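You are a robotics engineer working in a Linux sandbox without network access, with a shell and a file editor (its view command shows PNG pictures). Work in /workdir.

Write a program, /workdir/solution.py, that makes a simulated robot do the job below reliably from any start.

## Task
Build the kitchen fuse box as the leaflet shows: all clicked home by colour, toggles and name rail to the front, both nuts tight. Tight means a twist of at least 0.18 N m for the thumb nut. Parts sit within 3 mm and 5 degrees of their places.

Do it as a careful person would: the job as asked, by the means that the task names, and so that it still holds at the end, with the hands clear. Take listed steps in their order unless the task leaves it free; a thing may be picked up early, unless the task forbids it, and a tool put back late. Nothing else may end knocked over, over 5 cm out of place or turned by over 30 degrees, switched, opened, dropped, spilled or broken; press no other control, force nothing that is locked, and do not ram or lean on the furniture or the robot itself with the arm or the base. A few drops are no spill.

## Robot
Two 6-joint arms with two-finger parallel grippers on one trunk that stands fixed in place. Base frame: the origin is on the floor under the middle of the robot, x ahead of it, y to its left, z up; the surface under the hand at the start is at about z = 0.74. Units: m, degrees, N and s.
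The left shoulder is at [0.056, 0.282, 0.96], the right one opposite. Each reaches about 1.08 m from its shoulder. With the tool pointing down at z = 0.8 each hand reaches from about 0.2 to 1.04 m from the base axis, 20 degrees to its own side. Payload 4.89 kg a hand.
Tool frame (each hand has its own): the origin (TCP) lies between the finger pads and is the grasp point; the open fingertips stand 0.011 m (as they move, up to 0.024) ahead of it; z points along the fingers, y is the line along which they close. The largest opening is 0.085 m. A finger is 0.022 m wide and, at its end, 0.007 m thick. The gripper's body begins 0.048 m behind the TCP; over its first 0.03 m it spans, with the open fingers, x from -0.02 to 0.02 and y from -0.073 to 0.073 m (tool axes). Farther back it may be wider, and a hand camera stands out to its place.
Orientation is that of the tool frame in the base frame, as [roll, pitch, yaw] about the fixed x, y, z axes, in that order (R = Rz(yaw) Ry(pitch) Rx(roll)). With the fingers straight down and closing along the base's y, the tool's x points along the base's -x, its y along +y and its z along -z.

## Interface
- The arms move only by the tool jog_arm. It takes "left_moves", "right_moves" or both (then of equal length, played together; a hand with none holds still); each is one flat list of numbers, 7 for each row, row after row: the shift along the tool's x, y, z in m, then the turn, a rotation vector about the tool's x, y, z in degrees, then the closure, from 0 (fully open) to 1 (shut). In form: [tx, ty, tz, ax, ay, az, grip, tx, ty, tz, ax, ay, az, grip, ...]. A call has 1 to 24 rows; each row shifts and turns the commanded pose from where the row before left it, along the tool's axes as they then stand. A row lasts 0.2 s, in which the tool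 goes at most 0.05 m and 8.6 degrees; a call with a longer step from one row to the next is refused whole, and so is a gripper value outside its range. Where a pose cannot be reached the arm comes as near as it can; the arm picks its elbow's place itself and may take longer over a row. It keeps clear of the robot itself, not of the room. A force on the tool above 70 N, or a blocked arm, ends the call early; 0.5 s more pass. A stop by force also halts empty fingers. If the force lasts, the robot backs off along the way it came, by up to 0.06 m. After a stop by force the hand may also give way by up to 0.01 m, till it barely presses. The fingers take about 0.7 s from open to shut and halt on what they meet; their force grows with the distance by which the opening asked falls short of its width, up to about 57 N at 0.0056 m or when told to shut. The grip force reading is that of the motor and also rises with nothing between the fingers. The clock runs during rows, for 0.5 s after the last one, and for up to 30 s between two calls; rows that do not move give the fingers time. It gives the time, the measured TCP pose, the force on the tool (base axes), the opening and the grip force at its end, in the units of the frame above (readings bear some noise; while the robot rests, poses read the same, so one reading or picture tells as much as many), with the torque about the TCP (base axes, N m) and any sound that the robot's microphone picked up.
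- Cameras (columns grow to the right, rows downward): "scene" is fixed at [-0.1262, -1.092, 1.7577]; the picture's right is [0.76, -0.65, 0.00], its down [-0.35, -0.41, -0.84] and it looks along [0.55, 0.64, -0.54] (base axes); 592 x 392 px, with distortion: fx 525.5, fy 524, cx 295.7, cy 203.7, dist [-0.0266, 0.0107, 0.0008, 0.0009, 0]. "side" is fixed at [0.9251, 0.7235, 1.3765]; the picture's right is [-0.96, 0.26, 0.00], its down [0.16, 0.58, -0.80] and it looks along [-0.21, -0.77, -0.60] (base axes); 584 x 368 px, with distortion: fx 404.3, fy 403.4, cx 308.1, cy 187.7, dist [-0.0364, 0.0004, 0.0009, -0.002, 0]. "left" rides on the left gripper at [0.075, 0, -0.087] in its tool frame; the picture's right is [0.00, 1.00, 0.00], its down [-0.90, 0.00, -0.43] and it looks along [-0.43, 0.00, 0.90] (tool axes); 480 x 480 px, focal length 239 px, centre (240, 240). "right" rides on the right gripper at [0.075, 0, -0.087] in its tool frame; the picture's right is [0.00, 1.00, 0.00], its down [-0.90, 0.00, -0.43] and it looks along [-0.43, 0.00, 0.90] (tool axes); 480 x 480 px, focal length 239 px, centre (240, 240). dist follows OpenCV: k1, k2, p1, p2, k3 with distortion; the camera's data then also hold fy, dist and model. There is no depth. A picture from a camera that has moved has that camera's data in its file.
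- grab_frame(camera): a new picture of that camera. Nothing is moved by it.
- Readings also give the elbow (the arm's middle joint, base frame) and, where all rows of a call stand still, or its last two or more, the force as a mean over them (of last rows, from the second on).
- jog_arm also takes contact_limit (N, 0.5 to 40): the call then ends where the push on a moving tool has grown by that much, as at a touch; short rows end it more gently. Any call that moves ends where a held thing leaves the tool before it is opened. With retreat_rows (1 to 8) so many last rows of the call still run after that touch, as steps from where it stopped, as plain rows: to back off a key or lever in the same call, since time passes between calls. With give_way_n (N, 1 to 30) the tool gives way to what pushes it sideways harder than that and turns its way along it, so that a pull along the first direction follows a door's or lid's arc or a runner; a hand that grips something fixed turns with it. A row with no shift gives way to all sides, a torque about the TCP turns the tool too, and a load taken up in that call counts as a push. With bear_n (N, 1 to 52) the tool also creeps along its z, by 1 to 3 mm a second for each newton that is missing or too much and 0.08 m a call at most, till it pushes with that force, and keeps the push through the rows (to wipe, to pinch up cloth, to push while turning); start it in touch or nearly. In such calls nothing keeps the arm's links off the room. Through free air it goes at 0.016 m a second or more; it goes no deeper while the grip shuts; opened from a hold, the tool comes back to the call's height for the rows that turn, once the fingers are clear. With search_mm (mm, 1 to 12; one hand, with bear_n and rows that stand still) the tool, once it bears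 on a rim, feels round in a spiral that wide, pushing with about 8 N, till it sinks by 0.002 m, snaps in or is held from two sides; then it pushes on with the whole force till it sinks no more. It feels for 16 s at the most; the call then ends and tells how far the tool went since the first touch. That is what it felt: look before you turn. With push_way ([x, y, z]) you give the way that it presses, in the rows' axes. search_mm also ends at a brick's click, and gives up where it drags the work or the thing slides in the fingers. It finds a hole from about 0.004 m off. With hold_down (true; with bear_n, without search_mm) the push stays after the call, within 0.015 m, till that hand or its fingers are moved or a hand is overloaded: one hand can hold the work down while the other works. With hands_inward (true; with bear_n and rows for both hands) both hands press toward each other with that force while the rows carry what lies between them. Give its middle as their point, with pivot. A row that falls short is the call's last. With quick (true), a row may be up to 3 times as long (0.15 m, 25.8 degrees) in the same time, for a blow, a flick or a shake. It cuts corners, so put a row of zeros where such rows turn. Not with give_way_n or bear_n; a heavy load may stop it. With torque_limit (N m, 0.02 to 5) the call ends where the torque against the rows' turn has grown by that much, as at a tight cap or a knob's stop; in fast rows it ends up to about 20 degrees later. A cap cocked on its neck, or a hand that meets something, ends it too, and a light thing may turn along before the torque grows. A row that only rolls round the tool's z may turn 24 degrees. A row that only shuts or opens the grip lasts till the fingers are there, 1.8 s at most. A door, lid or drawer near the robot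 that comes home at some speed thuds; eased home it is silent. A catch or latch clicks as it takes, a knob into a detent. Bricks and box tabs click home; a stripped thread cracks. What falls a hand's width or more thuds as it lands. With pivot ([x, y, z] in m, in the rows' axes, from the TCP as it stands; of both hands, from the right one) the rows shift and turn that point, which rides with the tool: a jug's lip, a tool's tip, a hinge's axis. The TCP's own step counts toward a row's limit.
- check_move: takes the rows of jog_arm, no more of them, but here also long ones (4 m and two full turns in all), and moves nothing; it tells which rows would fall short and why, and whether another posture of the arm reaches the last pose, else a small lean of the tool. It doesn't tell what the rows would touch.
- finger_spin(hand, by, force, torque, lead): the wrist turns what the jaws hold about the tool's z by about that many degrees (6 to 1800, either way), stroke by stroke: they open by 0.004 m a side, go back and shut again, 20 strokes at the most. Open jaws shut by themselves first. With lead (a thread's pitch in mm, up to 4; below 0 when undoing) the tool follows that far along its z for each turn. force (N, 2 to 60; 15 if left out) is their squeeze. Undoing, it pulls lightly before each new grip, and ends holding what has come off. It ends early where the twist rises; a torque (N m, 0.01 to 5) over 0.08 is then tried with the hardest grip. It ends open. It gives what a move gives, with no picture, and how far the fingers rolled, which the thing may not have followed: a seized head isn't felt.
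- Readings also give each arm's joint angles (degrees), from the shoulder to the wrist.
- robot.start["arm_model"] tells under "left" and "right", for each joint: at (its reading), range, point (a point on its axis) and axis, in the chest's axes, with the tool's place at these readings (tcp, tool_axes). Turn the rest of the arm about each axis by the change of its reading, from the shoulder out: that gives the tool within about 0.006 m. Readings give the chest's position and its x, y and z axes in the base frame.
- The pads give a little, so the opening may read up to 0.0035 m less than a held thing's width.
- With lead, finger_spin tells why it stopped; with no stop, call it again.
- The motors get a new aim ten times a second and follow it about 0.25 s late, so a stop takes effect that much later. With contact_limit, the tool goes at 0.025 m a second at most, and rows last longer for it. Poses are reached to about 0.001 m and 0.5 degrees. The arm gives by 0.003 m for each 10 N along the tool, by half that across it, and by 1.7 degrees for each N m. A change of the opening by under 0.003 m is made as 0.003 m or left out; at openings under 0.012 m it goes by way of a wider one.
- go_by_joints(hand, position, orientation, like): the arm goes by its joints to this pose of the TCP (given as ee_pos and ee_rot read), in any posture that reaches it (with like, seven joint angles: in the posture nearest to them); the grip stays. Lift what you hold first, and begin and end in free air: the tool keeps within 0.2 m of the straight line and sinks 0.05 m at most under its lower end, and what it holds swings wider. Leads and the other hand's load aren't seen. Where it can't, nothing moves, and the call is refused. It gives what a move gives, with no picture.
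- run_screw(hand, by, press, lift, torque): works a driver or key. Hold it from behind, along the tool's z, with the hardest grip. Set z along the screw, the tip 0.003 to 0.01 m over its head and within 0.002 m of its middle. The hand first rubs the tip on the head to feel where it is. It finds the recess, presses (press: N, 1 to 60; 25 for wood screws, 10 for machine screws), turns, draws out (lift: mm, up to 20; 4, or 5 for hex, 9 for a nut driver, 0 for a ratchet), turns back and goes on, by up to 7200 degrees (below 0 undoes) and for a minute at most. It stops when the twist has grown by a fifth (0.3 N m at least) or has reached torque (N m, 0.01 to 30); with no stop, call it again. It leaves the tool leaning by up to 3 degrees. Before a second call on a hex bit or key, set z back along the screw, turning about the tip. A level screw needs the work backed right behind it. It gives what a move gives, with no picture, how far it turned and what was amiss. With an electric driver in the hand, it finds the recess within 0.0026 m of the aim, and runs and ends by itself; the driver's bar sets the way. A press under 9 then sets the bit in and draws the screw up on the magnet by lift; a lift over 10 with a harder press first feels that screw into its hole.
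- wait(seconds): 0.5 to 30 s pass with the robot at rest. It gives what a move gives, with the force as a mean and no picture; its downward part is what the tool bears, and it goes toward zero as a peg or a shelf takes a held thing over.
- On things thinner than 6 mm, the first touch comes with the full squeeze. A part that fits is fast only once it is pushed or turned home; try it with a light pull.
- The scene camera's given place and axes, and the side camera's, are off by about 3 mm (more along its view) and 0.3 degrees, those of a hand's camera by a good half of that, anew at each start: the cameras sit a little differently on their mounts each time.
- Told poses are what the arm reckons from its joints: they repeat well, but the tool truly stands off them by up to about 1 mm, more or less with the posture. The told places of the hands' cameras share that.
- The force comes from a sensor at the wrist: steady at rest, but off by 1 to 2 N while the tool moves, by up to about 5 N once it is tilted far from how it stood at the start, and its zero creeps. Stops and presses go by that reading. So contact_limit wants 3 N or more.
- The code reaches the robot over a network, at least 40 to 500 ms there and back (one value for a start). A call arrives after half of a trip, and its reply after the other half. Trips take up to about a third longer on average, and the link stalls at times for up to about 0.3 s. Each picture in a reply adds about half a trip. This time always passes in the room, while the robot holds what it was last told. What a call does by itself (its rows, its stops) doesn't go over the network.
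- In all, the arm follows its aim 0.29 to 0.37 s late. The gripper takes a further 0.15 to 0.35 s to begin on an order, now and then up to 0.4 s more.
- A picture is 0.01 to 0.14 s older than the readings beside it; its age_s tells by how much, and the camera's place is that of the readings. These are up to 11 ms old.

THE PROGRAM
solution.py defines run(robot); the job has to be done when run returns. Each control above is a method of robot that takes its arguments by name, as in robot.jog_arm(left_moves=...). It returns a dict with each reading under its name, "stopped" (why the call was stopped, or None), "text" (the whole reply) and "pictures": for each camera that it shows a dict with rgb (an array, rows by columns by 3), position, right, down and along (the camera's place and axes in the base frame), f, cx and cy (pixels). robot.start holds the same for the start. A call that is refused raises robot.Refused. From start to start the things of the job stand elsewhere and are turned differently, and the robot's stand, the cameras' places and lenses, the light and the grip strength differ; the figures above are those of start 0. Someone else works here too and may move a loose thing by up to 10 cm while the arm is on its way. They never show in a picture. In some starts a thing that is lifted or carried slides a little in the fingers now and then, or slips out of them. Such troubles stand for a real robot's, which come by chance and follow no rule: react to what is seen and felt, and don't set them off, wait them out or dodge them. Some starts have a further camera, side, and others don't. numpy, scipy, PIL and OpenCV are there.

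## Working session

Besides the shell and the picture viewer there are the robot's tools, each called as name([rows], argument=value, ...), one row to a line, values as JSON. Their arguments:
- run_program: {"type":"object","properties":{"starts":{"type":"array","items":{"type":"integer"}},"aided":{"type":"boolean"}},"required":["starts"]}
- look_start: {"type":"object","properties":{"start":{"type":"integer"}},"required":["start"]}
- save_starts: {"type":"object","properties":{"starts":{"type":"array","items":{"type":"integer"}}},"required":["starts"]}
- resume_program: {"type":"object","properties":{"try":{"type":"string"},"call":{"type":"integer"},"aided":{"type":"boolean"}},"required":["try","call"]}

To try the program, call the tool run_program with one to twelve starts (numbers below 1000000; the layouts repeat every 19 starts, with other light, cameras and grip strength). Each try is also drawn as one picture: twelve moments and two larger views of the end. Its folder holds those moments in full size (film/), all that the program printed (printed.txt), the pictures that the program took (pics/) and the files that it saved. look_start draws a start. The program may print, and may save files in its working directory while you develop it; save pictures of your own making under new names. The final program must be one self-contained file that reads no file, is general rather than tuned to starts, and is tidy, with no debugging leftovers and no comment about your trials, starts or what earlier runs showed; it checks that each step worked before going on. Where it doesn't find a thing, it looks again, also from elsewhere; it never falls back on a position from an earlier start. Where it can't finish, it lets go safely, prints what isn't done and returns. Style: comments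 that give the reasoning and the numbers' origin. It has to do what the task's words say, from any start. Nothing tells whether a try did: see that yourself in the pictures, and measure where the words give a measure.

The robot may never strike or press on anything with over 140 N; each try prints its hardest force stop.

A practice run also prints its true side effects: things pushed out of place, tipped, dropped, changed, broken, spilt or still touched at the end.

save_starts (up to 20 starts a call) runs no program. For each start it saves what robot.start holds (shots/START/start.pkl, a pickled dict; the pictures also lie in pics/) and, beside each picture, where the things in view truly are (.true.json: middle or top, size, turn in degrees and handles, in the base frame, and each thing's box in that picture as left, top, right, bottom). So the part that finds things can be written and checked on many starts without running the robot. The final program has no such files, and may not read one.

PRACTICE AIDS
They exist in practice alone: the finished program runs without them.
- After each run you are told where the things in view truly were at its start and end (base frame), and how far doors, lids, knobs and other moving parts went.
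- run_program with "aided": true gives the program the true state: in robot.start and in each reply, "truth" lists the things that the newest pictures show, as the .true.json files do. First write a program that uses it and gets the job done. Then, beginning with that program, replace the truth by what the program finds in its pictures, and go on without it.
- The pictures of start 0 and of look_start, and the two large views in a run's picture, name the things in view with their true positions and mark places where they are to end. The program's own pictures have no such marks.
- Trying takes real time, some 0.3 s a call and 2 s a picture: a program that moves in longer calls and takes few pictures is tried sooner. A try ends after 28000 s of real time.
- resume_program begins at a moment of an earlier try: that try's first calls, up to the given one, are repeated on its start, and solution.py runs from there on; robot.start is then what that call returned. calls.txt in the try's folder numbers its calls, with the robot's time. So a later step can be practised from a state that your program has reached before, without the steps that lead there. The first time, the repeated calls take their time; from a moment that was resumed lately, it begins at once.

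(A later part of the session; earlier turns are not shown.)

```bash
cd /workdir && cat src/c_arm.py src/d_motion.py
```

```text
# ---------------------------------------------------------------------------------------------------- the arms
# Link lengths are those of robot.start["arm_model"]. The left arm is the mirror image of the right one.

SHOULDER = np.array([60.0, -420.0, 960.0])
UPPER_ARM, FOREARM, SIDE_STEP, WRIST_LINK, TOOL_LENGTH = 425.0, 392.0, 134.0, 100.0, 242.1
# The joints' ranges, narrowed to keep the arm off the other one (first joint) and the hand off the forearm (fifth),
# and a reserve for corrections. The elbow's is large because near full stretch a millimetre takes several degrees.
JOINT_LOW, JOINT_HIGH = np.array([-100, -60, 4, -60, 15, -174]), np.array([62, 108, 160, 250, 143, 174])
RESERVE = np.array([2, 2, 9, 3, 3, 4])
OPEN = 85.0
DOWN = turn(180 * Y)  # fingers down, camera toward the robot
# The camera in the tool's frame; its axes are the picture's right, the picture's down and the way it looks.
CAMERA = pose((75, 0, -87), Rotation.from_matrix([[0, -0.9023, -0.4311], [1, 0, 0], [0, -0.4311, 0.9023]]).as_matrix())


def mirror(side):
    return np.array([1.0, 1.0 if side == "right" else -1.0, 1.0])


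def dot(a, b):
    return np.einsum("...i,...i", a, b)


def joints_for(side, tools):
    """The joint angles for one or many tool poses, elbow up. Where the arm is too short, they are those at full stretch."""
    x, z, place = (tools[..., :3, k] * mirror(side) for k in (0, 2, 3))
    wrist = place - TOOL_LENGTH * z - SHOULDER
    swing = np.arctan2(wrist[..., 1], wrist[..., 0]) - np.arcsin(SIDE_STEP / np.maximum(np.hypot(wrist[..., 0], wrist[..., 1]), SIDE_STEP))
    outward = np.stack([np.cos(swing), np.sin(swing), 0 * swing], -1)
    across = np.cross(Z, outward)
    link = unit(np.cross(z, across))
    far, high = dot(wrist - WRIST_LINK * link, outward), (wrist - WRIST_LINK * link)[..., 2]
    elbow = np.arccos(np.clip((far ** 2 + high ** 2 - UPPER_ARM ** 2 - FOREARM ** 2) / (2 * UPPER_ARM * FOREARM), -1, 1))
    lift = np.arctan2(far, high) - np.arctan2(FOREARM * np.sin(elbow), UPPER_ARM + FOREARM * np.cos(elbow))
    nod = lift + elbow + np.arctan2(link[..., 2], dot(link, outward))
    roll = np.arctan2(dot(np.cross(x, link), z), -dot(link, x))
    return np.degrees(np.stack([swing, lift, elbow, nod, np.arccos(np.clip(dot(z, across), -1, 1)), roll], -1))


def in_range(joints, reserves=1.0):
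    return ((joints >= JOINT_LOW + reserves * RESERVE) & (joints <= JOINT_HIGH - reserves * RESERVE)).all(-1)


def reachable(side, tools, reserves=1.0):
    """Whether the joints are in range for tool poses, and the wrist is clear of the trunk."""
    return in_range(joints_for(side, tools), reserves) & (tools[..., 0, 3] - TOOL_LENGTH * tools[..., 0, 2] > 270 + 30 * min(reserves, 1))


def posture(side, joints):
    """For joint angles: the tool's pose, and balls (centre, radius) that cover the arm's links."""
    swing, lift, elbow, nod, lean, roll = np.radians(joints)
    outward = np.array([np.cos(swing), np.sin(swing), 0])
    across = np.array([-outward[1], outward[0], 0])
    knee = SHOULDER + UPPER_ARM * (np.sin(lift) * outward + np.cos(lift) * Z)
    first = knee + FOREARM * (np.sin(lift + elbow) * outward + np.cos(lift + elbow) * Z)
    rise = nod - lift - elbow
    link = np.cos(rise) * outward + np.sin(rise) * Z
    z = np.cos(lean) * across + np.sin(lean) * (np.sin(rise) * outward - np.cos(rise) * Z)
    x = -np.cos(roll) * link - np.sin(roll) * np.cross(z, link)
    second = first + SIDE_STEP * across + WRIST_LINK * link
    rods = [(SHOULDER + 138 * across, knee + 138 * across, 62, 7), (knee, knee + 138 * across, 62, 3),
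            (knee, first + 0.03 * (first - knee), 61, 14), (first, first + 127 * across, 42, 7),
            (second - 112 * link, second + 10 * link, 42, 7), (second - 20 * z, second + 70 * z, 44, 6)]
    balls = np.vstack([np.c_[np.linspace(a, b, count) * mirror(side), np.full(count, r)] for a, b, r, count in rods])
    x, z = x * mirror(side), z * mirror(side)
    return pose((second + TOOL_LENGTH * z * mirror(side)) * mirror(side), np.stack([x, np.cross(z, x), z], 1)), balls


def reach_of_tips(opening):
    """How far the fingertips stand ahead of the TCP: they swing on links 57.5 long, from 11 when open to 24."""
    return np.sqrt(57.5 ** 2 - (opening / 2 - 5.5) ** 2) - 33


def hand_solids(opening):
    """The hand in the tool's frame, as measured in pictures of it; the fingers come first."""
    tip, inner = reach_of_tips(opening), opening / 2
    fingers, links = [], []
    for s in (-1, 1):
        fingers += [box((-11, 11), (s * inner, s * (inner + 7.2)), (tip - 37.5, tip), "black"),
                    prism((-8, 8), [(s * (inner + y), tip - z) for y, z in ((7, 7), (11.5, 11), (13, 38), (7, 38))], "black")]
        knuckle, outer = np.array([inner + 7.7, tip - 47]), np.array([inner + 25.7, tip - 53.5])
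        for half, rod in ((19.5, [knuckle, (13.2, -80)]), (13, [knuckle, outer, (inner + 22, -92), (30, -88)])):
            outline = [(s * (y + dy), z + dz) for y, z in rod for dy, dz in ((7.5, 3), (3, 7.5), (-3, 7.5), (-7.5, 3), (0, -7))]
            links.append(prism((-half, half), outline, "black"))
    return fingers + links + [
        box((-20, 20), (-26, 26), (-90, -48), "black"), cylinder(0, 0, 40.5, (-175, -84), "black", 12),
        box((-57, -34), (-19, 19), (-126, -84), "black"), box((-47, -38), (-7, 7), (-175, -150), "black")]


CAMERA_BODY = [(np.array([(x, y, z) for y in (-17, 17) for x, z in ((62, -93), (88, -79), (100, -106), (74, -123))], float), "black"),
               box((36, 74), (-8, 8), (-134, -106), "black")]


def skin(solids, spacing):
    """Points about that far apart all over the outside of some solids, their corners included."""
    corners, cloud = np.vstack([corners for corners, _ in solids]), []
    for points, _ in solids:
        for a, b, c in points[ConvexHull(points).simplices]:
            count = int(max(np.linalg.norm([b - a, c - b, a - c], axis=1)) / spacing * 2) + 1
            u, v = np.nonzero(np.add.outer(np.arange(count + 1), np.arange(count + 1)) <= count)
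            cloud.append(a + np.outer(u / count, b - a) + np.outer(v / count, c - a))
    cloud = np.vstack([corners] + cloud)
    keep = np.unique(np.round(cloud / spacing), axis=0, return_index=True)[1]
    cloud = np.unique(np.vstack([corners, cloud[keep]]).round(2), axis=0)
    return cloud[Shape(solids, spacing=50).distance(cloud) > -0.1]


@functools.lru_cache(maxsize=None)
def hand_points(opening):
    """Points all over the hand, closest together on the fingers, for collision tests. The opening is in whole mm."""
    solids = hand_solids(opening)
    return np.vstack([skin(solids[:4], 6), skin(solids[4:] + CAMERA_BODY, 17)])


class Obstacles:
    """Convex solids in the robot's frame, for asking how near points come to any of them."""

    def __init__(self, placed):
        self.planes, low, high = [], [], []
        for shape, frame in placed:
            normals = shape.normals @ frame[:3, :3].T
            self.planes += np.split(np.c_[normals, shape.offsets - normals @ frame[:3, 3]], shape.first[1:])
            corners = apply(frame, shape.corners)
            low.append(np.minimum.reduceat(corners, shape.first_corner))
            high.append(np.maximum.reduceat(corners, shape.first_corner))
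        self.low, self.high = np.vstack(low), np.vstack(high)

    def clearance(self, points, radii=0.0, enough=25.0):
        """The least distance of points (or balls) from the solids, or enough if it is more than that."""
        reach = enough + np.reshape(radii, (-1, 1))
        near = np.flatnonzero(((self.low < (points + reach).max(0)) & (self.high > (points - reach).min(0))).all(1))
        if not len(near):
            return enough
        planes = np.vstack([self.planes[i] for i in near])
        first = np.cumsum([0] + [len(self.planes[i]) for i in near[:-1]])
        distances = np.maximum.reduceat(planes[:, :3] @ points.T + planes[:, 3:], first)
        return min(enough, (distances.min(0) - radii).min())

    def tops(self, grid, margin):
        """For a grid of x and y: the height of the highest solid there, each solid grown by a margin."""
        tops = np.full(grid.shape[:2], -1e3)
        for planes, low, high in zip(self.planes, self.low, self.high):
            within = ((grid >= low[:2] - margin) & (grid <= high[:2] + margin)).all(-1)
            lack, upward = margin - grid[within] @ planes[:, :2].T - planes[:, 3], planes[:, 2] > 0.01
            top = np.minimum((lack[:, upward] / planes[upward, 2]).min(1), high[2] + margin)
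            tops[within] = np.where((np.outer(top, planes[:, 2]) <= lack + 0.01).all(1), np.maximum(tops[within], top), tops[within])
        return tops


# ---------------------------------------------------------------------------------------------------- moving

ROW_LENGTH, ROW_TURN = 47.0, 8.3  # a little under what a row allows


class Trouble(Exception):
    """Something went otherwise than planned; it calls for a new look and another try."""


class Changed(Trouble):
    """Things are not as they were seen; the plan itself was not at fault."""


class GiveUp(Exception):
    """The job cannot be finished."""


def between(a, b, step):
    """The poses for rows of at most that length on the straight way from a to b, b included."""
    vector = turn_of(b[:3, :3] @ a[:3, :3].T)
    count = int(max(apart(a, b)[0] / step, np.linalg.norm(vector) / ROW_TURN)) + 1
    return [pose(a[:3, 3] + s * (b[:3, 3] - a[:3, 3]), turn(s * vector) @ a[:3, :3]) for s in np.arange(1, count + 1) / count]


def by_joints(side, start, goal, length, angle):
    """Postures on the way on which all joints turn evenly, at most that far apart; goal included, start not."""
    first, last = joints_for(side, start), joints_for(side, goal)
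    distance, turning = apart(start, goal)
    count = int(max(distance / length, turning / angle, np.abs(last - first).max() / angle / 1.5)) + 1
    while True:
        postures = [posture(side, first + (last - first) * s) for s in np.arange(count + 1) / count]
        steps = np.array([apart(a[0], b[0]) for a, b in zip(postures, postures[1:])]).max(0) / (length, angle)
        if steps.max() <= 1:
            return postures[1:]
        count = int(count * steps.max()) + 1


def raised(side, tool, points, level):
    """The tool lifted till all its points are above a level, and drawn in if the arm is too short up there."""
    tool = shifted(tool, max(0, level - apply(tool, points)[:, 2].min()) * Z)
    for _ in range(12):
        if in_range(joints_for(side, tool), 0.5):
            return tool
        tool = shifted(tool, 15 * unit((SHOULDER * mirror(side) - tool[:3, 3]) * (1, 1, 0)))
    return None


def room_at(obstacles, tool, balls, points, enough=25.0):
    """The free room round the hand's points and the arm's links; the links, being less well known, need 5 more."""
    return min(obstacles.clearance(apply(tool, points), enough=enough), obstacles.clearance(balls[:, :3], balls[:, 3] + 5, enough))


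def route(side, start, goal, points, obstacles):
    """The lowest direct way from one pose to another that keeps clear of things, as a pose for each row.

    Fast rows cut corners, so 16 mm of room are asked for, except close to an end that has less itself.
    """
    ends = [(end, room_at(obstacles, *posture(side, joints_for(side, end)), points)) for end in (start, goal)]
    best, best_lack = None, np.inf
    for height in (-100, 70, 125, 190, 290):
        stops = [start] + [raised(side, end, points, MAT + height) for end in (start, goal)] + [goal]
        if any(stop is None for stop in stops):
            continue
        legs, lack = [(a, b) for a, b in zip(stops, stops[1:]) if max(apart(a, b)) > 0.01], 0
        for tool, balls in itertools.chain.from_iterable(by_joints(side, a, b, 22, 8) for a, b in legs):
            wanted = min(16, *(room - 1 + 0.12 * apart(end, tool)[0] for end, room in ends))
            lack = max(lack, wanted - room_at(obstacles, tool, balls, points))
            if lack >= best_lack:
                break
        if lack < best_lack:
            best, best_lack = legs, lack
        if lack <= 0:
            break
    if best_lack > 8:
        raise Trouble("there is no free way for the %s hand" % side)
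    # A still row at each corner lets the arm catch up.
    return [tool for a, b in best for tool in [tool for tool, _ in by_joints(side, a, b, ROW_LENGTH, ROW_TURN)] + [b]] or [goal]


class Chart:
    """The table from above, for carrying a part the way on which a fall would do least harm: low over bare ground
    and away from the edges. Places are those of the part's centre, on a grid of 10 mm in the box's frame.
    """

    SIDES, BELOW = 13, 20  # the room that is kept; a part may slide down by 10 mm unnoticed
    RIM = 50  # the heights are charted every 5 mm, and this many steps farther out for the hand
    LOW, SIZE = np.array([-410, -390]), np.array([83, 62])

    def __init__(self, side, site, obstacles, points, centre):
        self.side, self.site, self.points, self.centre = side, site, points - centre, centre
        fine = self.LOW + 5 * (np.indices(2 * (self.SIZE + self.RIM)).transpose(1, 2, 0) - self.RIM)
        self.tops = obstacles.tops(fine @ site[:2, :2].T + site[:2, 3], self.SIDES) + self.BELOW - self.SIDES
        self.cells = self.LOW + 10 * np.indices(self.SIZE).transpose(1, 2, 0)
        x, y = self.cells.transpose(2, 0, 1)
        self.edge = np.maximum(0, 1 - np.minimum(410 - np.abs(x), np.minimum(y + 390, 240 - y)) / 90)

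    def tools(self, places, heights, rotation):
        tools = np.tile(pose(-rotation @ self.centre, rotation), (*np.shape(heights), 1, 1))
        tools[..., :2, 3] += places @ self.site[:2, :2].T + self.site[:2, 3]
        tools[..., 2, 3] += heights
        return tools

    def layer(self, rotations):
        """For the hand in all of some orientations: the least height at each cell, and the risk of being there."""
        points = np.vstack([self.points @ (self.site[:3, :3].T @ rotation).T for rotation in rotations])
        points = points[np.argsort(points[:, 2])]
        steps, lowest = np.unique(np.round(points[:, :2] / 5).clip(-self.RIM, self.RIM).astype(int) + self.RIM, axis=0, return_index=True)
        heights = np.full(self.SIZE, MAT + TABLE + self.BELOW - points[0, 2])
        for (i, j), z in zip(steps, points[lowest, 2]):
            np.maximum(heights, self.tops[i:i + 2 * self.SIZE[0]:2, j:j + 2 * self.SIZE[1]:2] - z, out=heights)
        risks = 1 + np.maximum(0, heights + points[0, 2] - MAT - self.BELOW) / 15 + 6 * self.edge
        for rotation in rotations:
            risks[~reachable(self.side, self.tools(self.cells, heights, rotation), 0.6)] = 1e4
        return heights, risks

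    def along(self, grid, places):
        return grid[tuple(np.round((places - self.LOW) / 10).clip(0, self.SIZE - 1).astype(int).T)]

    def spread(self, tool):
        """All ways from a pose in its own orientation: the sum of the risk to each cell, and the way to a cell."""
        heights, risks = self.layer([tool[:3, :3]])
        first, index = apply(inverse(self.site) @ tool, self.centre)[:2], np.arange(risks.size).reshape(risks.shape)
        pairs = [(index[1:], index[:-1], 10), (index[:, 1:], index[:, :-1], 10), (index[1:, 1:], index[:-1, :-1], 14), (index[1:, :-1], index[:-1, 1:], 14)]
        a, b, length = np.hstack([(a.ravel(), b.ravel(), np.full(a.size, length)) for a, b, length in pairs])
        graph = sparse.csr_matrix((length * (risks.flat[a] + risks.flat[b]) / 2, (a, b)), shape=(risks.size,) * 2)
        sums, parents = dijkstra(graph, False, self.along(index, first), True)

        def way_to(cell, last_height):
            chain = [cell]
            while parents[chain[0]] >= 0:
                chain.insert(0, parents[chain[0]])
            places, corners = np.vstack([first, self.cells.reshape(-1, 2)[chain]]), [0]
            spent = np.r_[0, sums[chain]]
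            while corners[-1] < len(chain):  # the longest straight stretch that is about as safe
                i = corners[-1]
                corners.append(next(j for j in range(len(chain), i, -1) if j == i + 1 or self.along(risks, np.linspace(places[i], places[j], 150)).mean()
                                    * np.linalg.norm(places[j] - places[i]) < 1.02 * (spent[j] - spent[i]) + 8))
            legs = [np.linspace(a, b, int(np.linalg.norm(b - a) / 27) + 2) for a, b in zip(places[corners], places[corners[1:]])]
            rows = np.vstack(legs)  # each corner comes twice, which makes a still row
            needs = np.array([self.along(heights, np.linspace(a, b, 6)).max() for a, b in zip(rows, rows[1:])])
            needs = np.maximum(np.r_[apply(tool, self.centre)[2], needs], np.r_[needs, last_height])
            covered = np.r_[0, np.cumsum(np.linalg.norm(np.diff(rows, axis=0), axis=1))]
            return list(self.tools(rows, (needs - 1.3 * np.abs(covered - covered[:, None])).max(1), tool[:3, :3]))

        return sums, way_to

    def way(self, start, goal):
        """The poses from one pose to another, with the turn between them made where it is safest."""
        rotations = [start[:3, :3]] + [tool[:3, :3] for tool, _ in by_joints(self.side, start, goal, 1e4, ROW_TURN - 1)]
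        heights, risks = self.layer(rotations)
        (before, way_there), (after, way_back) = self.spread(start), self.spread(goal)
        cell = (before + after + 27 * len(rotations) * risks.ravel()).argmin()
        there, back = way_there(cell, heights.flat[cell]), way_back(cell, heights.flat[cell])
        ends = [apply(way[-1], self.centre)[2] for way in (there, back)]
        turning = [self.tools(self.cells.reshape(-1, 2)[cell], z, rotation) for z, rotation in zip(np.linspace(*ends, len(rotations)), rotations)]
        stops = [start] + there + turning + back[::-1] + [goal, goal]
        return [tool for a, b in zip(stops, stops[1:]) for tool in between(a, b, ROW_LENGTH)]


class Arm:
    """One arm and its latest readings. Moves start from the measured pose, so that errors do not add up."""

    def __init__(self, robot, side):
        self.robot, self.side = robot, side
        self.closure = 0.0  # as last ordered
        self.mount = CAMERA  # the camera's true place in the tool's frame
        self.load, self.hold, self.width = None, None, 0  # the part in the fingers, its pose in the tool's frame, its width
        self.heard = ""
        self.read(robot.start)

    def read(self, reply):
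        rotation = Rotation.from_euler("xyz", reply[self.side + "_ee_rot"], degrees=True).as_matrix()
        self.locate(pose(np.multiply(reply[self.side + "_ee_pos"], 1000), rotation))
        self.force = np.array(reply.get(self.side + "_mean force", reply[self.side + "_contact_force"]), float)
        self.torque = np.array(reply[self.side + "_moment"], float)
        self.opening, self.time = 1000 * reply[self.side + "_opening"], reply["t"]
        self.heard += "".join(line for line in reply["text"].splitlines() if line.startswith("heard"))

    def locate(self, tool):
        self.tool = tool
        if self.load is not None:
            self.load.frame = tool @ self.hold

    def clicked(self):
        return "snap" in self.heard or "click" in self.heard

    def points(self):
        """Points all over the hand and its load, in the tool's frame."""
        points = hand_points(round(self.opening))
        return points if self.load is None else np.vstack([points, apply(self.hold, self.load.kind.bulk.edge_points)])

    def send(self, rows, **options):
        """Plays rows of shift, turn and closure. Returns why they ended early, or None."""
        rows = np.array(rows, float) / (1000, 1000, 1000, 1, 1, 1, 1)
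        for i in range(0, len(rows), 24):
            reply = self.robot.jog_arm(**{self.side + "_moves": rows[i:i + 24].ravel().tolist()}, **options)
            self.read(reply)
            if self.load is not None and self.opening < self.width - 4:
                name, self.load = self.load.kind.name, None
                raise Changed("the %s has left the fingers" % name)
            if "out of reach" in reply["text"]:
                log('   REACH', [l for l in reply["text"].splitlines() if "reach" in l], joints_for(self.side, self.tool))  #D
                raise Trouble("the %s hand has fallen short" % self.side)
            if "blocked" in (reply["stopped"] or ""):
                raise Trouble("the %s arm has met something" % self.side)
            if reply["stopped"]:
                return reply["stopped"]
        return None

    def follow(self, path, **options):
        """Goes through poses that lie a row apart at most."""
        steps = [inverse(a) @ b for a, b in zip([self.tool] + path, path)]
        return self.send([[*step[:3, 3], *turn_of(step), self.closure] for step in steps], **options)

    def line(self, goal, step=ROW_LENGTH, **options):
        return self.follow(between(self.tool, goal, step), **options)

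    def shift(self, by, step=6, **options):
        """Moves the commanded pose, which under load runs ahead of the measured one."""
        count = int(np.linalg.norm(by) / step) + 1
        return self.send([[*(self.tool[:3, :3].T @ by / count), 0, 0, 0, self.closure]] * count, **options)

    def rest(self, **options):
        """Stands still for two rows, which gives the force as a mean."""
        return self.send([[0, 0, 0, 0, 0, 0, self.closure]] * 2, **options)

    def set_opening(self, opening):
        self.closure = float(np.clip(1 - opening / OPEN, 0, 1))
        self.send([[0, 0, 0, 0, 0, 0, self.closure]])

    def travel(self, goal, obstacles, site, opening=None):
        """Goes to a pose through free air; empty fingers take up their new opening on the way."""
        points, path = self.points(), None
        if self.load is not None:
            path = Chart(self.side, site, obstacles, points, apply(self.hold, self.load.kind.centre)).way(self.tool, goal)
            links = (posture(self.side, joints)[1] for joints in joints_for(self.side, np.array(path)))
            if not reachable(self.side, np.array(path), 0.2).all() or any(obstacles.clearance(balls[:, :3], balls[:, 3]) < 6 for balls in links):
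                path = None
            log('   carry', path and (len(path), round(max(apply(t @ self.hold, self.load.kind.bulk.corners)[:, 2].min() for t in path) - MAT)))  #D
        elif opening is not None:
            points, self.closure = np.vstack([points, hand_points(round(opening))]), 1 - opening / OPEN
        stopped = self.follow(path or route(self.side, self.tool, goal, points, obstacles))
        if stopped:
            raise Trouble("the %s hand was stopped on its way: %s" % (self.side, stopped))


def leaning(leans, headings, rolls):
    """Tool orientations: fingers down, rolled, then leant toward each heading."""
    return np.array([turn(lean * (turn(heading * Z) @ X)) @ turn(roll * Z) @ DOWN
                     for lean in leans for heading in (headings if lean else [0]) for roll in rolls])


VIEWS = leaning((0, 12, 24, 36, 48), range(0, 360, 45), range(0, 360, 30))


def effort(arm, joints):
    """How much the arm has to move to get to these joint angles, in degrees of the slowest joint."""
    return np.abs(joints - joints_for(arm.side, arm.tool)).max(-1)


def view_of(arm, obstacles, target, distance, way=-Z):
    """A pose, with its cost, in which the camera sees a point clear of the fingers and about along a way.

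    What the hand leaves free of the picture is wider than high, so its width should lie along the board.
    """
    tools = np.tile(np.eye(4), (len(VIEWS), 1, 1))
    tools[:, :3, :3] = VIEWS
    sights = VIEWS @ turn(-9 * Y) @ Z  # toward the middle of what the hand leaves free
    tools[:, :3, 3] = target - distance * sights - VIEWS @ CAMERA[:3, 3]
    joints = joints_for(arm.side, tools)
    costs = 6 * np.degrees(np.arccos(np.clip(sights @ way, -1, 1))) + 260 * np.abs(VIEWS[:, 0, 1]) + effort(arm, joints)
    costs[~reachable(arm.side, tools, 2)] = np.inf
    for i in np.argsort(costs)[:60]:
        if costs[i] < np.inf and room_at(obstacles, *posture(arm.side, joints[i]), hand_points(round(OPEN))) > 20:
            return costs[i], tools[i]
    return np.inf, None
```

```bash
cd /workdir && cat src/e_vision.py
```

```text
# ---------------------------------------------------------------------------------------------------- seeing
# Things are found in two stages: templates of their view from above are run over the picture, then each good
# match is fitted by its edges and judged by how well its edges and colours agree with the picture.

SEEN, SURE = 0.45, 0.62  # scores from which a part counts as found, and as needing no better explanation


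def tint(rgb):
    """Log brightness and two log colour ratios, which do not change with the amount of light."""
    log = np.log(np.maximum(rgb, 0) + 8)
    return np.stack([log.mean(-1), log[..., 0] - log[..., 1], log[..., 2] - log[..., 1]], -1)


def likeness(seen, expected):
    """From 0 to 1, how like an expected tint a seen one is. Shade and glare change hue least and brightness most."""
    size = np.linalg.norm(expected[..., 1:], axis=-1)
    way, change = unit(expected[..., 1:] + 1e-6), seen - expected
    along = (change[..., 1] * way[..., 0] + change[..., 2] * way[..., 1]) / (0.11 + 0.3 * size)
    across = (change[..., 1] * way[..., 1] - change[..., 2] * way[..., 0]) / (0.11 + 0.1 * size)
    return np.exp(-0.5 * (along ** 2 + across ** 2 + (change[..., 0] / 0.42) ** 2))


def trace(scene, origin, ways):
    """For rays into a scene of (shape, pose): the distance, colour and normal at the first hit, and whose it is."""
    depth, owner = np.full(len(ways), 1e5), np.full(len(ways), -1)
    colour, normal = np.tile(np.array(COLOURS["table"], float), (len(ways), 1)), np.zeros((len(ways), 3))
    for i, (shape, frame) in enumerate(scene):
        start, local = apply(inverse(frame), origin), ways @ frame[:3, :3]
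        middle = shape.middle - start
        near = np.flatnonzero(middle @ middle - (local @ middle) ** 2 < shape.radius ** 2)
        if len(near):
            reach, face = shape.cast(start, local[near])
            first = reach < depth[near]
            near, face = near[first], face[first]
            depth[near], owner[near] = reach[first], i
            colour[near], normal[near] = shape.colours[shape.solid_of[face]], shape.normals[face] @ frame[:3, :3].T
    return depth, colour, normal, owner


def shaded(colour, normal):
    """The light comes from above: upright faces show about three quarters as bright."""
    return colour * (0.75 + 0.25 * np.maximum(normal[:, 2:], 0))


class Picture:
    """A hand camera's picture, evened out for light, with the camera's pose and the part that the hand leaves free."""

    def __init__(self, shot, mount, opening):
        axes = Rotation.from_matrix(np.stack([shot["right"], shot["down"], shot["along"]], 1)).as_matrix()
        self.tool = pose(np.multiply(shot["position"], 1000), axes) @ inverse(CAMERA)
        self.camera = self.tool @ mount
        self.eye = self.camera[:3, 3]
        self.focal, self.centre = shot["f"], np.array([shot["cx"], shot["cy"]]) - 0.5
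        self.free = np.ones(shot["rgb"].shape[:2], np.uint8)
        for corners, _ in hand_solids(opening)[:9]:
            cv2.fillConvexPoly(self.free, cv2.convexHull(self.project(apply(self.tool, corners)).astype(np.int32)), 0)
        self.free = cv2.erode(self.free, np.ones((5, 5), np.uint8), borderValue=0)
        # Table, plate, cover and paper are all light grey, and some of them fill a part of every picture.
        rgb = shot["rgb"].astype(np.float32)
        samples = cv2.blur(rgb, (3, 3))[::4, ::4][self.free[::4, ::4] > 0]
        tints = tint(samples)
        pale = np.linalg.norm(tints[:, 1:], axis=1) < 0.3
        pale &= tints[:, 0] > np.percentile(tints[:, 0], 95) - 0.5
        self.rgb = rgb * (np.float32((176, 180, 178)) / np.median(samples[pale] if pale.any() else samples, axis=0))
        self.smooth = cv2.GaussianBlur(self.rgb, (0, 0), 0.8)

    def project(self, points):
        local = apply(inverse(self.camera), points)
        return self.focal * local[:, :2] / np.maximum(local[:, 2:], 5) + self.centre

    def rays(self, pixels):
        return unit(np.c_[(pixels - self.centre) / self.focal, np.ones(len(pixels))]) @ self.camera[:3, :3].T

    def shows(self, pixels):
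        column, row = np.clip(np.round(pixels), 0, np.subtract(self.free.shape[::-1], 1)).astype(int).T
        return self.free[row, column] > 0

    @staticmethod
    def sample(image, pixels):
        pixels = pixels.astype(np.float32)
        return cv2.remap(image, pixels[..., 0], pixels[..., 1], cv2.INTER_CUBIC, borderMode=cv2.BORDER_REPLICATE)

    def crossings(self, points, ways):
        """For points on edges: their pixels, the edges' normals in the picture, and pixels per mm across the edge."""
        pixels = self.project(points)
        along = unit(self.project(points + 0.5 * ways) - pixels)
        normals = np.c_[-along[:, 1], along[:, 0]]
        gain = np.stack([dot(self.project(points + 0.1 * axis) - pixels, normals) for axis in np.eye(3)], 1) / 0.1
        return pixels, normals, gain

    def steps(self, pixels, normals, contrast, reach):
        """Looks across each edge for steps in colour: where they are, to a fraction of a pixel, and how clear (1 is plain).

        Where a strong contrast is expected, only steps that go the expected way count.
        """
        offsets = np.arange(-reach - 1.5, reach + 1.6, 0.5)
        along = normals[:, ::-1] * (1, -1)
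        line = pixels[:, None] + offsets[:, None] * normals[:, None]
        colours = sum(self.sample(self.rgb, line + side * along[:, None]) for side in (-1.5, -0.5, 0.5, 1.5)) / 4
        change = colours[:, 4:] - colours[:, :-4] + colours[:, 3:-1] - colours[:, 1:-3]
        strong = np.linalg.norm(contrast, axis=1, keepdims=True) > 0.45
        slope = np.where(strong, dot(change, unit(contrast)[:, None]), np.linalg.norm(change, axis=2))
        before, peak, after = slope[:, :-2], slope[:, 1:-1], slope[:, 2:]
        place = offsets[3:-3] + 0.25 * np.clip((before - after) / np.minimum(before - 2 * peak + after, -1e-6), -1, 1)
        level = colours[:, 3:-3].mean(2) + 25
        return place, np.where((peak >= before) & (peak > after), np.maximum(peak / level - 0.07, 0) / 0.3, 0)


def most_met(clearness, effects, reach):
    """Of several trial moves, given by how far each shifts every edge, how well each lands the edges on steps."""
    met = cv2.dilate(clearness.astype(np.float32), np.ones((1, 5)))
    index = np.clip(np.round(2 * (effects + reach)), 0, met.shape[1] - 1).astype(int)
    return met[np.arange(len(met))[:, None], index].mean(0)


def find_mount(shot):
    """The camera's place on the hand, from the light strips on the sides of the open fingers; the nominal one if unclear.

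    Each strip lies between a dark pad and a dark finger, so its long edges show on any background. Its rear end
    and the pad's tip show in most lights. A mark is a point, the way of its edge and the way to the lighter side.
    """
    inner, outer, rear = 43.75, 48.85, -26.5
    marks = [((11, side * y, z), Z, side * np.sign(47 - y) * Y) for side in (-1, 1) for y in (inner, outer) for z in range(-24, -6, 2)]
    marks += [((11, side * y, rear), Y, Z) for side in (-1, 1) for y in np.linspace(inner + 1.5, outer - 1.5, 9)]
    marks += [((x, side * OPEN / 2, 11), X, Z) for side in (-1, 1) for x in np.linspace(-6, 6, 9)]
    points, ways, inward = np.array(marks, float).transpose(1, 0, 2)
    picture, mount = Picture(shot, CAMERA, OPEN), CAMERA
    for reach in (16, 2):
        picture.camera = picture.tool @ mount
        pixels, normals, gain = picture.crossings(apply(picture.tool, points), ways @ picture.tool[:3, :3].T)
        gain = gain @ picture.tool[:3, :3]
        place, clearness = picture.steps(pixels, normals, np.sign(dot(gain, inward))[:, None] * np.ones(3), reach)
        trials = np.array(list(itertools.product(np.linspace(-0.3, 0.3, 21) * reach, repeat=3)))
        shift = trials[most_met(np.tanh(clearness / 2), -gain @ trials.T, reach).argmax()] * (reach > 2)
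        for tolerance in (2, 1, 0.5):
            trust = np.tanh(clearness) / (1 + ((place + (gain @ shift)[:, None]) / tolerance) ** 2) ** 2
            misses, weights = place[np.arange(len(place)), trust.argmax(1)], np.sqrt(trust.max(1))
            shift = np.linalg.lstsq(-gain * weights[:, None], misses * weights, rcond=None)[0]
        mount = shifted(mount, shift)
    return mount if weights[:36].mean() > 0.6 and weights[36:].mean() > 0.4 else CAMERA


def outline(picture, shape, frame, scene):
    """The edge points of a shape that should show in the picture, with the contrast expected across each.

    Those are left out that lie close to another edge, be it the shape's own or one that would be there without it.
    """
    points, ways = apply(frame, shape.edge_points), shape.edge_ways @ frame[:3, :3].T
    distance = np.linalg.norm(points - picture.eye, axis=1)
    chosen = np.flatnonzero(picture.shows(picture.project(points)) & (np.abs(dot(ways, points - picture.eye)) < 0.93 * distance))
    chosen = chosen[::len(chosen) // 700 + 1]
    pixels, normals, _ = picture.crossings(points[chosen], ways[chosen])
    sides = picture.rays(np.vstack([pixels + offset * normals for offset in (-0.25, 0.25, -1.5, 1.5)]))
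    depth, colour, normal, _ = trace([(shape, frame)] + scene, picture.eye, sides)
    depth, colour = depth.reshape(4, -1), np.log(shaded(colour, normal) + 8).reshape(4, -1, 3)
    normal = normal.reshape(4, -1, 3)
    contrast = colour[1] - colour[0]
    real = (np.abs(contrast).max(1) > 0.02) | (dot(normal[0], normal[1]) < 0.85) | (np.abs(depth[0] - depth[1]) > 4)
    alone = (np.abs(colour[2:] - colour[:2]).max((0, 2)) < np.maximum(0.1, 0.4 * np.abs(contrast).max(1)))
    keep = np.flatnonzero((np.abs(depth[:2].min(0) - distance[chosen]) < 0.012 * distance[chosen]) & real & alone)
    if len(keep):
        sides = picture.rays(np.vstack([pixels[keep] + offset * normals[keep] for offset in (-3, 3)]))
        behind = np.log(trace(scene, picture.eye, sides)[1] + 8).reshape(2, -1, 3)
        keep = keep[dot(behind[1] - behind[0], contrast[keep]) <= 0.5 * dot(contrast[keep], contrast[keep]) + 0.02]
    return chosen[keep], contrast[keep]


def evidence(picture, shape, frame, chosen, contrast, span, axes):
    """For chosen edge points: the steps near each, how each point shifts as the shape moves, and what it is worth.

    The last result is where each point's step lies if the whole shape has shifted in the picture so as to meet most.
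    """
    points, middle = apply(frame, shape.edge_points[chosen]), apply(frame, shape.middle)
    pixels, normals, gain = picture.crossings(points, shape.edge_ways[chosen] @ frame[:3, :3].T)
    place, clearness = picture.steps(pixels, normals, contrast, span)
    clearness = np.tanh(clearness) * np.clip(np.linalg.norm(contrast, axis=1, keepdims=True) / 0.6, 0.3, 1)
    effect = np.c_[gain @ axes, np.radians(np.cross(points - middle, gain) @ axes)]
    # A point is good to about 0.5 pixels, and all points of one edge share an error of about 0.3.
    _, edge, lengths = np.unique(shape.ends[chosen] @ (1, 10000), return_inverse=True, return_counts=True)
    worth = 1 / (0.5 ** 2 + lengths[edge] * 0.3 ** 2)
    shifts = np.array(list(itertools.product(np.arange(-span, span + 0.1), repeat=2)))
    votes = most_met(clearness * worth[:, None], normals @ shifts.T, span) * (1 - 0.08 * (shifts ** 2).sum(1) / span ** 2)
    return place, clearness, effect, worth, normals @ shifts[votes.argmax()]


def fit(pictures, shape, frame, scene, spread, reach=5, axes=np.eye(3)):
    """Moves a shape till its edges lie on those in the pictures.

    spread: how far the given pose may be off, along and about the axes. reach: the same in pixels.
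    """
    moved = np.zeros(6)
    for stage, span in enumerate((reach, 3, 2)):
        if stage < 2:
            outlines = [(picture, *outline(picture, shape, frame, scene)) for picture in pictures]
        found = [evidence(picture, shape, frame, chosen, contrast, span, axes) for picture, chosen, contrast in outlines if len(chosen) >= 12]
        if not found:
            break
        place, clearness, effect, worth, shift = map(np.concatenate, zip(*found))
        expected, each = shift * (stage == 0), np.arange(len(place))  # the shift keeps parallel edges from being mixed up
        for tolerance in ((2.5, 2, 1.5, 1), (1.5, 1, 0.7), (0.7, 0.5))[stage]:
            trust = clearness / (1 + ((place - expected[:, None]) / tolerance) ** 2) ** 2
            best = trust.argmax(1)
            weights = trust[each, best] * worth
            change = np.linalg.solve(effect.T * weights @ effect + np.diag(np.power(spread, -2.0)),
                                     effect.T @ (weights * place[each, best]) - moved / np.square(spread))
            expected = effect @ change
        moved += change
        frame = shifted(turned(frame, axes @ change[3:], apply(frame, shape.middle)), axes @ change[:3])
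    return frame


def agreement(picture, kind, frame, scene):
    """How well a picture bears out a pose, from 0 to 1, and which share of the part it shows."""
    shape = kind.shape
    corners = picture.project(apply(frame, shape.corners))
    low, high = np.maximum(corners.min(0), -200), np.minimum(corners.max(0), 700)
    chosen, contrast = outline(picture, shape, frame, scene)
    if len(chosen) < 12:
        return 0.0, 0.0
    grid = np.stack(np.meshgrid(*np.linspace(low, high, 34).T), -1).reshape(-1, 2)
    depth, colour, normal, owner = trace([(kind.plain, frame)], picture.eye, picture.rays(grid))
    own = np.flatnonzero(owner == 0)
    seen = own[picture.shows(grid[own]) & (trace(scene, picture.eye, picture.rays(grid[own]))[0] > depth[own] - 1)]
    if len(seen) < 12:
        return 0.0, 0.0
    # Each material has its say, so that a toggle or a brass strip on the wrong side tells.
    alike = likeness(tint(picture.sample(picture.smooth, grid[seen][None])[0]), tint(shaded(colour[seen], normal[seen])))
    _, material, counts = np.unique(colour[seen] @ (1, 1e3, 1e6), return_inverse=True, return_counts=True)
    colours = np.exp(np.average(np.log(0.01 + np.bincount(material, alike) / counts), weights=np.sqrt(counts)))
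    pixels, normals, _ = picture.crossings(apply(frame, shape.edge_points[chosen]), shape.edge_ways[chosen] @ frame[:3, :3].T)
    place, clearness = picture.steps(pixels, normals, contrast, 2)
    edges = np.average((np.minimum(1, 2 * clearness) * np.exp(-0.5 * (place / 0.8) ** 2)).max(1),
                       weights=np.clip(np.linalg.norm(contrast, axis=1) / 0.6, 0.15, 1))
    return edges * np.sqrt(colours), len(seen) / len(own)


Sighting = collections.namedtuple("Sighting", "score share frame")


def judged(pictures, kind, frame, scene):
    """A pose with its agreement in some pictures; each counts by the share of the part that it shows."""
    scores, shares = np.array([agreement(picture, kind, frame, scene) for picture in pictures]).T
    return Sighting(scores @ shares / max(shares.sum(), 1e-9), shares.mean(), frame)


def fitted(pictures, kind, frame, scene, *limits):
    return judged(pictures, kind, fit(pictures, kind.shape, frame, scene, *limits), scene)


def nudged(picture, kind, frame, scene):
    """A pose shifted to suit one picture, by the millimetre or two by which views from different postures disagree."""
    return fitted([picture], kind, frame, scene, (1.5, 1.5, 0.7, 0.1, 0.1, 0.3), 5)


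CELL, LEVEL, WAYS = 2.5, 5.0, 12  # the template search's steps: mm across, mm up, and edge directions per half turn


def spread_out(points, count):
    """The indices of that many points, each as far as can be from those before it."""
    chosen, distance = [], np.full(len(points), np.inf)
    for _ in range(count):
        chosen.append(distance.argmax())
        distance = np.minimum(distance, np.linalg.norm(points - points[chosen[-1]], axis=1))
    return np.array(chosen)


@functools.lru_cache(maxsize=None)
def template(kind, stance):
    """What shows of a part from straight above: 40 edge points with their headings, and 40 coloured points."""
    frame, eye = kind.stances[stance], 1e4 * Z
    scene = [(kind.plain, frame)]
    points, ways = apply(frame, kind.plain.edge_points), kind.plain.edge_ways @ frame[:3, :3].T
    sides = [trace(scene, eye, unit(points + s * np.cross(Z, ways) - eye)) for s in (-1.2, 1.2)]
    heights = [np.where(owner == 0, eye[2] - depth, -5) for depth, _, _, owner in sides]
    differ = (np.abs(sides[0][1] - sides[1][1]).max(1) > 35) | (np.minimum(*heights) < 0)
    edges = np.flatnonzero(differ & (np.abs(np.maximum(*heights) - points[:, 2]) < 3) & (np.abs(ways[:, 2]) < 0.8))
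    edges = edges[spread_out(points[edges], 40)]
    grid = np.random.default_rng(0).uniform(points.min(0), points.max(0), (1200, 3)) * (1, 1, 0)
    depth, colour, _, owner = trace(scene, eye, unit(grid - eye))
    grid, colour = (eye + unit(grid - eye) * depth[:, None])[owner == 0], colour[owner == 0]
    materials, material, counts = np.unique(colour, axis=0, return_inverse=True, return_counts=True)
    # Strong colours and small patches get more than their share, as they tell most.
    shares = np.sqrt(counts) * (0.5 + np.linalg.norm(tint(materials)[:, 1:], axis=1))
    faces = [(point, tuple(materials[i])) for i, count in enumerate(np.floor(40 * shares / shares.sum()).astype(int)) if count
             for point in grid[material == i][spread_out(grid[material == i][:3 * count], count)]]
    return points[edges], np.degrees(np.arctan2(ways[edges, 1], ways[edges, 0])), faces


def explained(picture, scene):
    """Which of a picture's pixels have the colour that the known scene gives them, and which lie at one of its edges."""
    size = picture.free.shape[::-1]
    pixels = np.stack(np.meshgrid(*(np.arange(1, n, 3) for n in size)), -1)
    _, colour, normal, owner = trace(scene, picture.eye, picture.rays(pixels.reshape(-1, 2)))
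    expected = tint(shaded(colour, normal)).reshape(*pixels.shape[:2], 3).astype(np.float32)
    same = (likeness(tint(picture.smooth[1::3, 1::3]), expected) > 0.4) & (owner >= 0).reshape(pixels.shape[:2])
    edge = cv2.morphologyEx(expected, cv2.MORPH_GRADIENT, np.ones((3, 3))).max(2) > 0.1
    return [cv2.resize(mask.astype(np.float32), size) for mask in (same, edge)]


class Overhead:
    """A picture as seen from straight above, level by level, between two corners in x and y.

    What the known scene explains does not speak for a new part, or matches on the box would crowd out all others.
    """

    def __init__(self, picture, low, high, scene):
        self.picture, self.low = picture, np.array(low[:2])
        self.size = tuple(int(n) for n in np.subtract(high[:2], low[:2]) // CELL + 1)
        blur = max(0.5, 0.4 * CELL * picture.focal / abs(picture.eye[2] - MAT))
        self.sources = tint(cv2.GaussianBlur(picture.rgb, (0, 0), blur)), np.dstack([picture.free, *explained(picture, scene)])
        self.layers, self.maps = {}, {}

    def layer(self, level):
        """At one height: the tints, what is hidden or explained, and the edges' strength and doubled direction."""
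        if level not in self.layers:
            picture = self.picture
            corner = np.array([*self.low, MAT + level * LEVEL])
            to_camera = picture.camera[:3, :3].T @ np.stack([CELL * X, CELL * Y, corner - picture.eye], 1)
            lens = np.array([[picture.focal, 0, picture.centre[0]], [0, picture.focal, picture.centre[1]], [0, 0, 1]])
            tints, masks = (cv2.warpPerspective(source, lens @ to_camera, self.size, flags=cv2.INTER_LINEAR | cv2.WARP_INVERSE_MAP) for source in self.sources)
            ahead = np.add.outer(to_camera[2, 1] * np.arange(self.size[1]), to_camera[2, 0] * np.arange(self.size[0])) + to_camera[2, 2] > 0
            hidden = cv2.erode(masks[..., 0] * ahead, np.ones((3, 3))) < 0.99
            dx, dy = (cv2.Sobel(tints, cv2.CV_32F, *order, scale=0.25) for order in ((1, 0), (0, 1)))
            power = dot(dx, dx) + dot(dy, dy) + 1e-6
            strength = np.minimum(np.tanh(power / 0.02), 1 - 0.65 * masks[..., 2])
            self.layers[level] = tints, hidden, 1 - 0.65 * masks[..., 1], strength, (dot(dy, dy) - dot(dx, dx)) / power, -2 * dot(dx, dy) / power
        return self.layers[level]

    def map(self, level, what):
        """From 0 to 3, how well each cell suits an edge (what: its direction's number) or a face (what: its colour)."""
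        if (level, what) not in self.maps:
            tints, hidden, novelty, strength, cosine, sine = self.layer(level)
            if isinstance(what, tuple):
                suits = np.minimum(likeness(tints, tint(np.float32(what))), novelty)
            else:
                along = np.maximum(np.float32(np.cos(2 * np.pi * what / WAYS)) * cosine + np.float32(np.sin(2 * np.pi * what / WAYS)) * sine, 0)
                suits = cv2.dilate(strength * along ** 2, cv2.getStructuringElement(cv2.MORPH_CROSS, (3, 3)))
            suits = (3.49 * suits + 0.3).astype(np.uint8)
            suits[hidden] = 1
            self.maps[level, what] = np.pad(suits, 70)
        return self.maps[level, what]

    def matches(self, kind, stance, count, floor=0):
        """The poses at which a part in one stance, that high over the mat, matches best, each with its score from 0 to 1."""
        points, headings, faces = template(kind, stance)
        points = np.vstack([points] + [point for point, _ in faces])
        levels = np.round((points[:, 2] + floor) / LEVEL).astype(int).tolist()
        step = min(12, np.degrees(2.4 * CELL / np.linalg.norm(points[:, :2], axis=1).max()))
        yaws = [0] if kind.round and not stance else np.arange(0, 360, step)
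        width, height = self.size
        best, best_yaw = np.zeros((height, width), np.uint8), np.zeros((height, width), np.uint8)
        for i, yaw in enumerate(yaws):
            cells = (np.round(points @ turn(yaw * Z).T / CELL).astype(int) + 70).tolist()
            whats = (np.round((headings + yaw) * WAYS / 180).astype(int) % WAYS).tolist() + [colour for _, colour in faces]
            total = np.zeros_like(best)
            for (x, y, _), level, what in zip(cells, levels, whats):
                total += self.map(level, what)[y:y + height, x:x + width]
            best_yaw[total > best] = i
            np.maximum(best, total, out=best)
        found = []
        for _ in range(count):
            y, x = np.unravel_index(best.argmax(), best.shape)
            place = (*(self.low + CELL * np.array([x, y])), MAT + floor)
            found.append((best[y, x] / 3 / len(points), pose(place, turn(yaws[best_yaw[y, x]] * Z)) @ kind.stances[stance]))
            cv2.circle(best, (int(x), int(y)), int(0.35 * kind.shape.radius / CELL) + 3, 0, -1)
        return found


def ground_under(points, scene):
    """The height of the highest thing under (or over) each point. Things that lean do not count: they overhang."""
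    above = points.mean(0) + 1e4 * Z
    ways = unit(points - above)
    return above[2] + ways[:, 2] * trace([item for item in scene if np.abs(item[1][2, :3]).max() > 0.999], above, ways)[0]


def rested(picture, kind, frame, scene):
    """A pose moved along the line of sight, which keeps its look, till it stands on what is under it.

    The part's rim is left out, as it may seem to overlap a neighbour.
    """
    for _ in range(3):
        middle, points = apply(frame, kind.centre), apply(frame, kind.bulk.edge_points)
        if kind is BUSBAR and frame[2, 2] > 0.97 and ground_under(points, scene).max() > MAT + 15:
            points = apply(frame, list(itertools.product(range(-60, 61, 20), (-9, 0), [8])))  # in its rest, it hangs by its flange
        points[:, :2] += (middle - points)[:, :2] * np.minimum(1, 3.5 / (np.linalg.norm((middle - points)[:, :2], axis=1, keepdims=True) + 1e-9))
        rise = np.clip(np.percentile(ground_under(points, scene) - points[:, 2], 98), -40, 90)
        frame = shifted(frame, (middle - picture.eye) * rise / (middle - picture.eye)[2])
    return frame


def steady(kind, frame, scene):
    """Whether a part could stay in a flat pose: it tips unless there is ground round its centre."""
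    ring = apply(frame, kind.centre) + 6 * np.array([X, Y, -X, -Y])
    return kind is BUSBAR or ground_under(ring, scene).min() > apply(frame, kind.bulk.corners)[:, 2].min() - 3


def lookalikes(kind, frame):
    """A pose, and those turned by half a turn that have the same outline but differ in a toggle, rail or strip."""
    middle, frames = apply(frame, kind.shape.middle), [frame]
    for axis in (frame[:3, 2], Z):
        other = turned(frame, 180 * axis, middle)
        if all(apart(known @ twin, other)[1] > 40 for known in frames for twin in kind.twins):
            frames.append(other)
    return frames


def best_of(sightings):
    return max(sightings, key=lambda sighting: sighting.score)


def levelled(kind, frame):
    """The nearest pose in which the part could lie on a level top."""
    ups = [twin[:3, :3].T @ rest[2, :3] for rest in kind.rests for twin in kind.twins]
    up = frame[:3, :3] @ max(ups, key=lambda up: up @ frame[2, :3])
    return turned(frame, np.degrees(np.arccos(min(1, up[2]))) * unit(np.cross(up, Z)), apply(frame, kind.centre))


def lies_flat(kind, frame):
    return apart(frame, levelled(kind, frame))[1] < 1


def fit_lying(pictures, kind, frame, scene, reach=5):
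    """Fits a part that lies flat and about as posed, either way round.

    One picture tells little about distance and tilt, so these are taken from what the part lies on.
    """
    def either_way(start):
        return [fitted(pictures, kind, other, scene, spread, reach) for other in lookalikes(kind, start) if other is start or lies_flat(kind, other)]

    spread = (8, 8, 0.3, 0.2, 0.2, 0.01 if kind.round and abs(frame[2, 2]) > 0.9 else 8)
    start = rested(pictures[0], kind, levelled(kind, frame), scene)
    result = best_of(either_way(start))
    if result.score < SURE:  # it may have locked on to the wrong one of two parallel edges
        again = rested(pictures[0], kind, fit(pictures, kind.shape, start, scene, spread, 2 * reach), scene)
        result = best_of([result] + either_way(again))
    return result


def may_lean(kind, frame, scene):
    """Whether a step or a neighbour is known within 5 mm of a part, for it to lean on."""
    points = apply(frame, kind.bulk.edge_points)
    points = points + 5 * unit((points - apply(frame, kind.centre)) * (1, 1, 0))
    above = points.mean(0) + 1e4 * Z
    return np.ptp(trace(scene, above, unit(points - above))[0]) > 3


def overspill(picture, kind, frame, scene):
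    """The share of a part's outline just beyond which its strong colours still show, as they do round a wrong pose."""
    shape = kind.shape
    chosen, _ = outline(picture, shape, frame, scene)
    strong = shape.colours[np.linalg.norm(tint(shape.colours)[:, 1:], axis=1) > 0.3]
    if len(chosen) < 12 or not len(strong):
        return 0.0
    pixels, normals, _ = picture.crossings(apply(frame, shape.edge_points[chosen]), shape.edge_ways[chosen] @ frame[:3, :3].T)
    beside = np.vstack([pixels - 2.5 * normals, pixels + 2.5 * normals])
    _, colour, normal, owner = trace([(shape, frame)] + scene, picture.eye, picture.rays(beside))
    seen = tint(picture.sample(picture.smooth, beside[None])[0])
    spilt = likeness(seen[:, None], tint(0.87 * strong)).max(1) > likeness(seen, tint(shaded(colour, normal))) + 0.25
    return np.sum(spilt[owner != 0]) / max(np.sum(owner != 0), 1)


def fit_leaning(pictures, kind, frame, scene):
    """Fits a part in any pose, which takes pictures from several sides. It is taken to lie flat if that suits them too."""
    def rescored(sighting):
        views = [nudged(picture, kind, sighting.frame, scene) for picture in pictures]
        scores = [view.score * (1 - overspill(picture, kind, view.frame, scene)) for picture, view in zip(pictures, views)]
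        return sighting._replace(score=np.average(scores, weights=[view.share + 1e-9 for view in views]))

    for reach in (9, 5):
        frame = fit(pictures, kind.shape, frame, scene, (8, 8, 8, 8, 8, 8), reach)
    leaning = best_of(fitted(pictures, kind, other, scene, (3, 3, 3, 4, 4, 4), 3) for other in lookalikes(kind, frame))
    if leaning.score < 0.28:
        return leaning
    flat, leaning = rescored(fit_lying(pictures, kind, leaning.frame, scene, 3)), rescored(leaning)
    return flat if flat.score > (0.96 if may_lean(kind, leaning.frame, scene) else 0.75) * leaning.score else leaning


def fit_held(picture, kind, frame, scene):
    """Fits a part between the pads, where it can only slide down and swing. It is taken to have stayed put unless
    the picture clearly says otherwise, as one picture tells little about a move along the line of sight.
    """
    axes, stiff = picture.tool[:3, :3], np.array((1, 1, 1, 1, 0.1, 0.01) if kind.round else 1)
    result = fitted([picture], kind, frame, scene, stiff * (0.5, 0.3, 0.5, 0.6, 1.5, 0.4), 4, axes)
    pads = apply(picture.tool, 15 * Z)
    starts = [shifted(turned(frame, swing * axes[:, 1], pads), -drop * Z) for swing in (0, -8, 8, -18, 18) for drop in (0, 5, 11)]
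    others = [fitted([picture], kind, start, scene, stiff * (1.2, 0.3, 3, 0.8, 3, 0.4), 8, axes) for start in starts]
    other = best_of(other._replace(score=other.score / (1 + apart(frame, other.frame)[1] / 30)) for other in others)
    log('   held %.2f other %.2f moved' % (result[0], other[0]), axes.T @ (result[2] - frame)[:3, 3], axes.T @ (other[2] - frame)[:3, 3], axes.T @ turn_of(other[2] @ inverse(frame)))  #D
    return other if other.score > 1.15 * result.score + 0.03 else result
```

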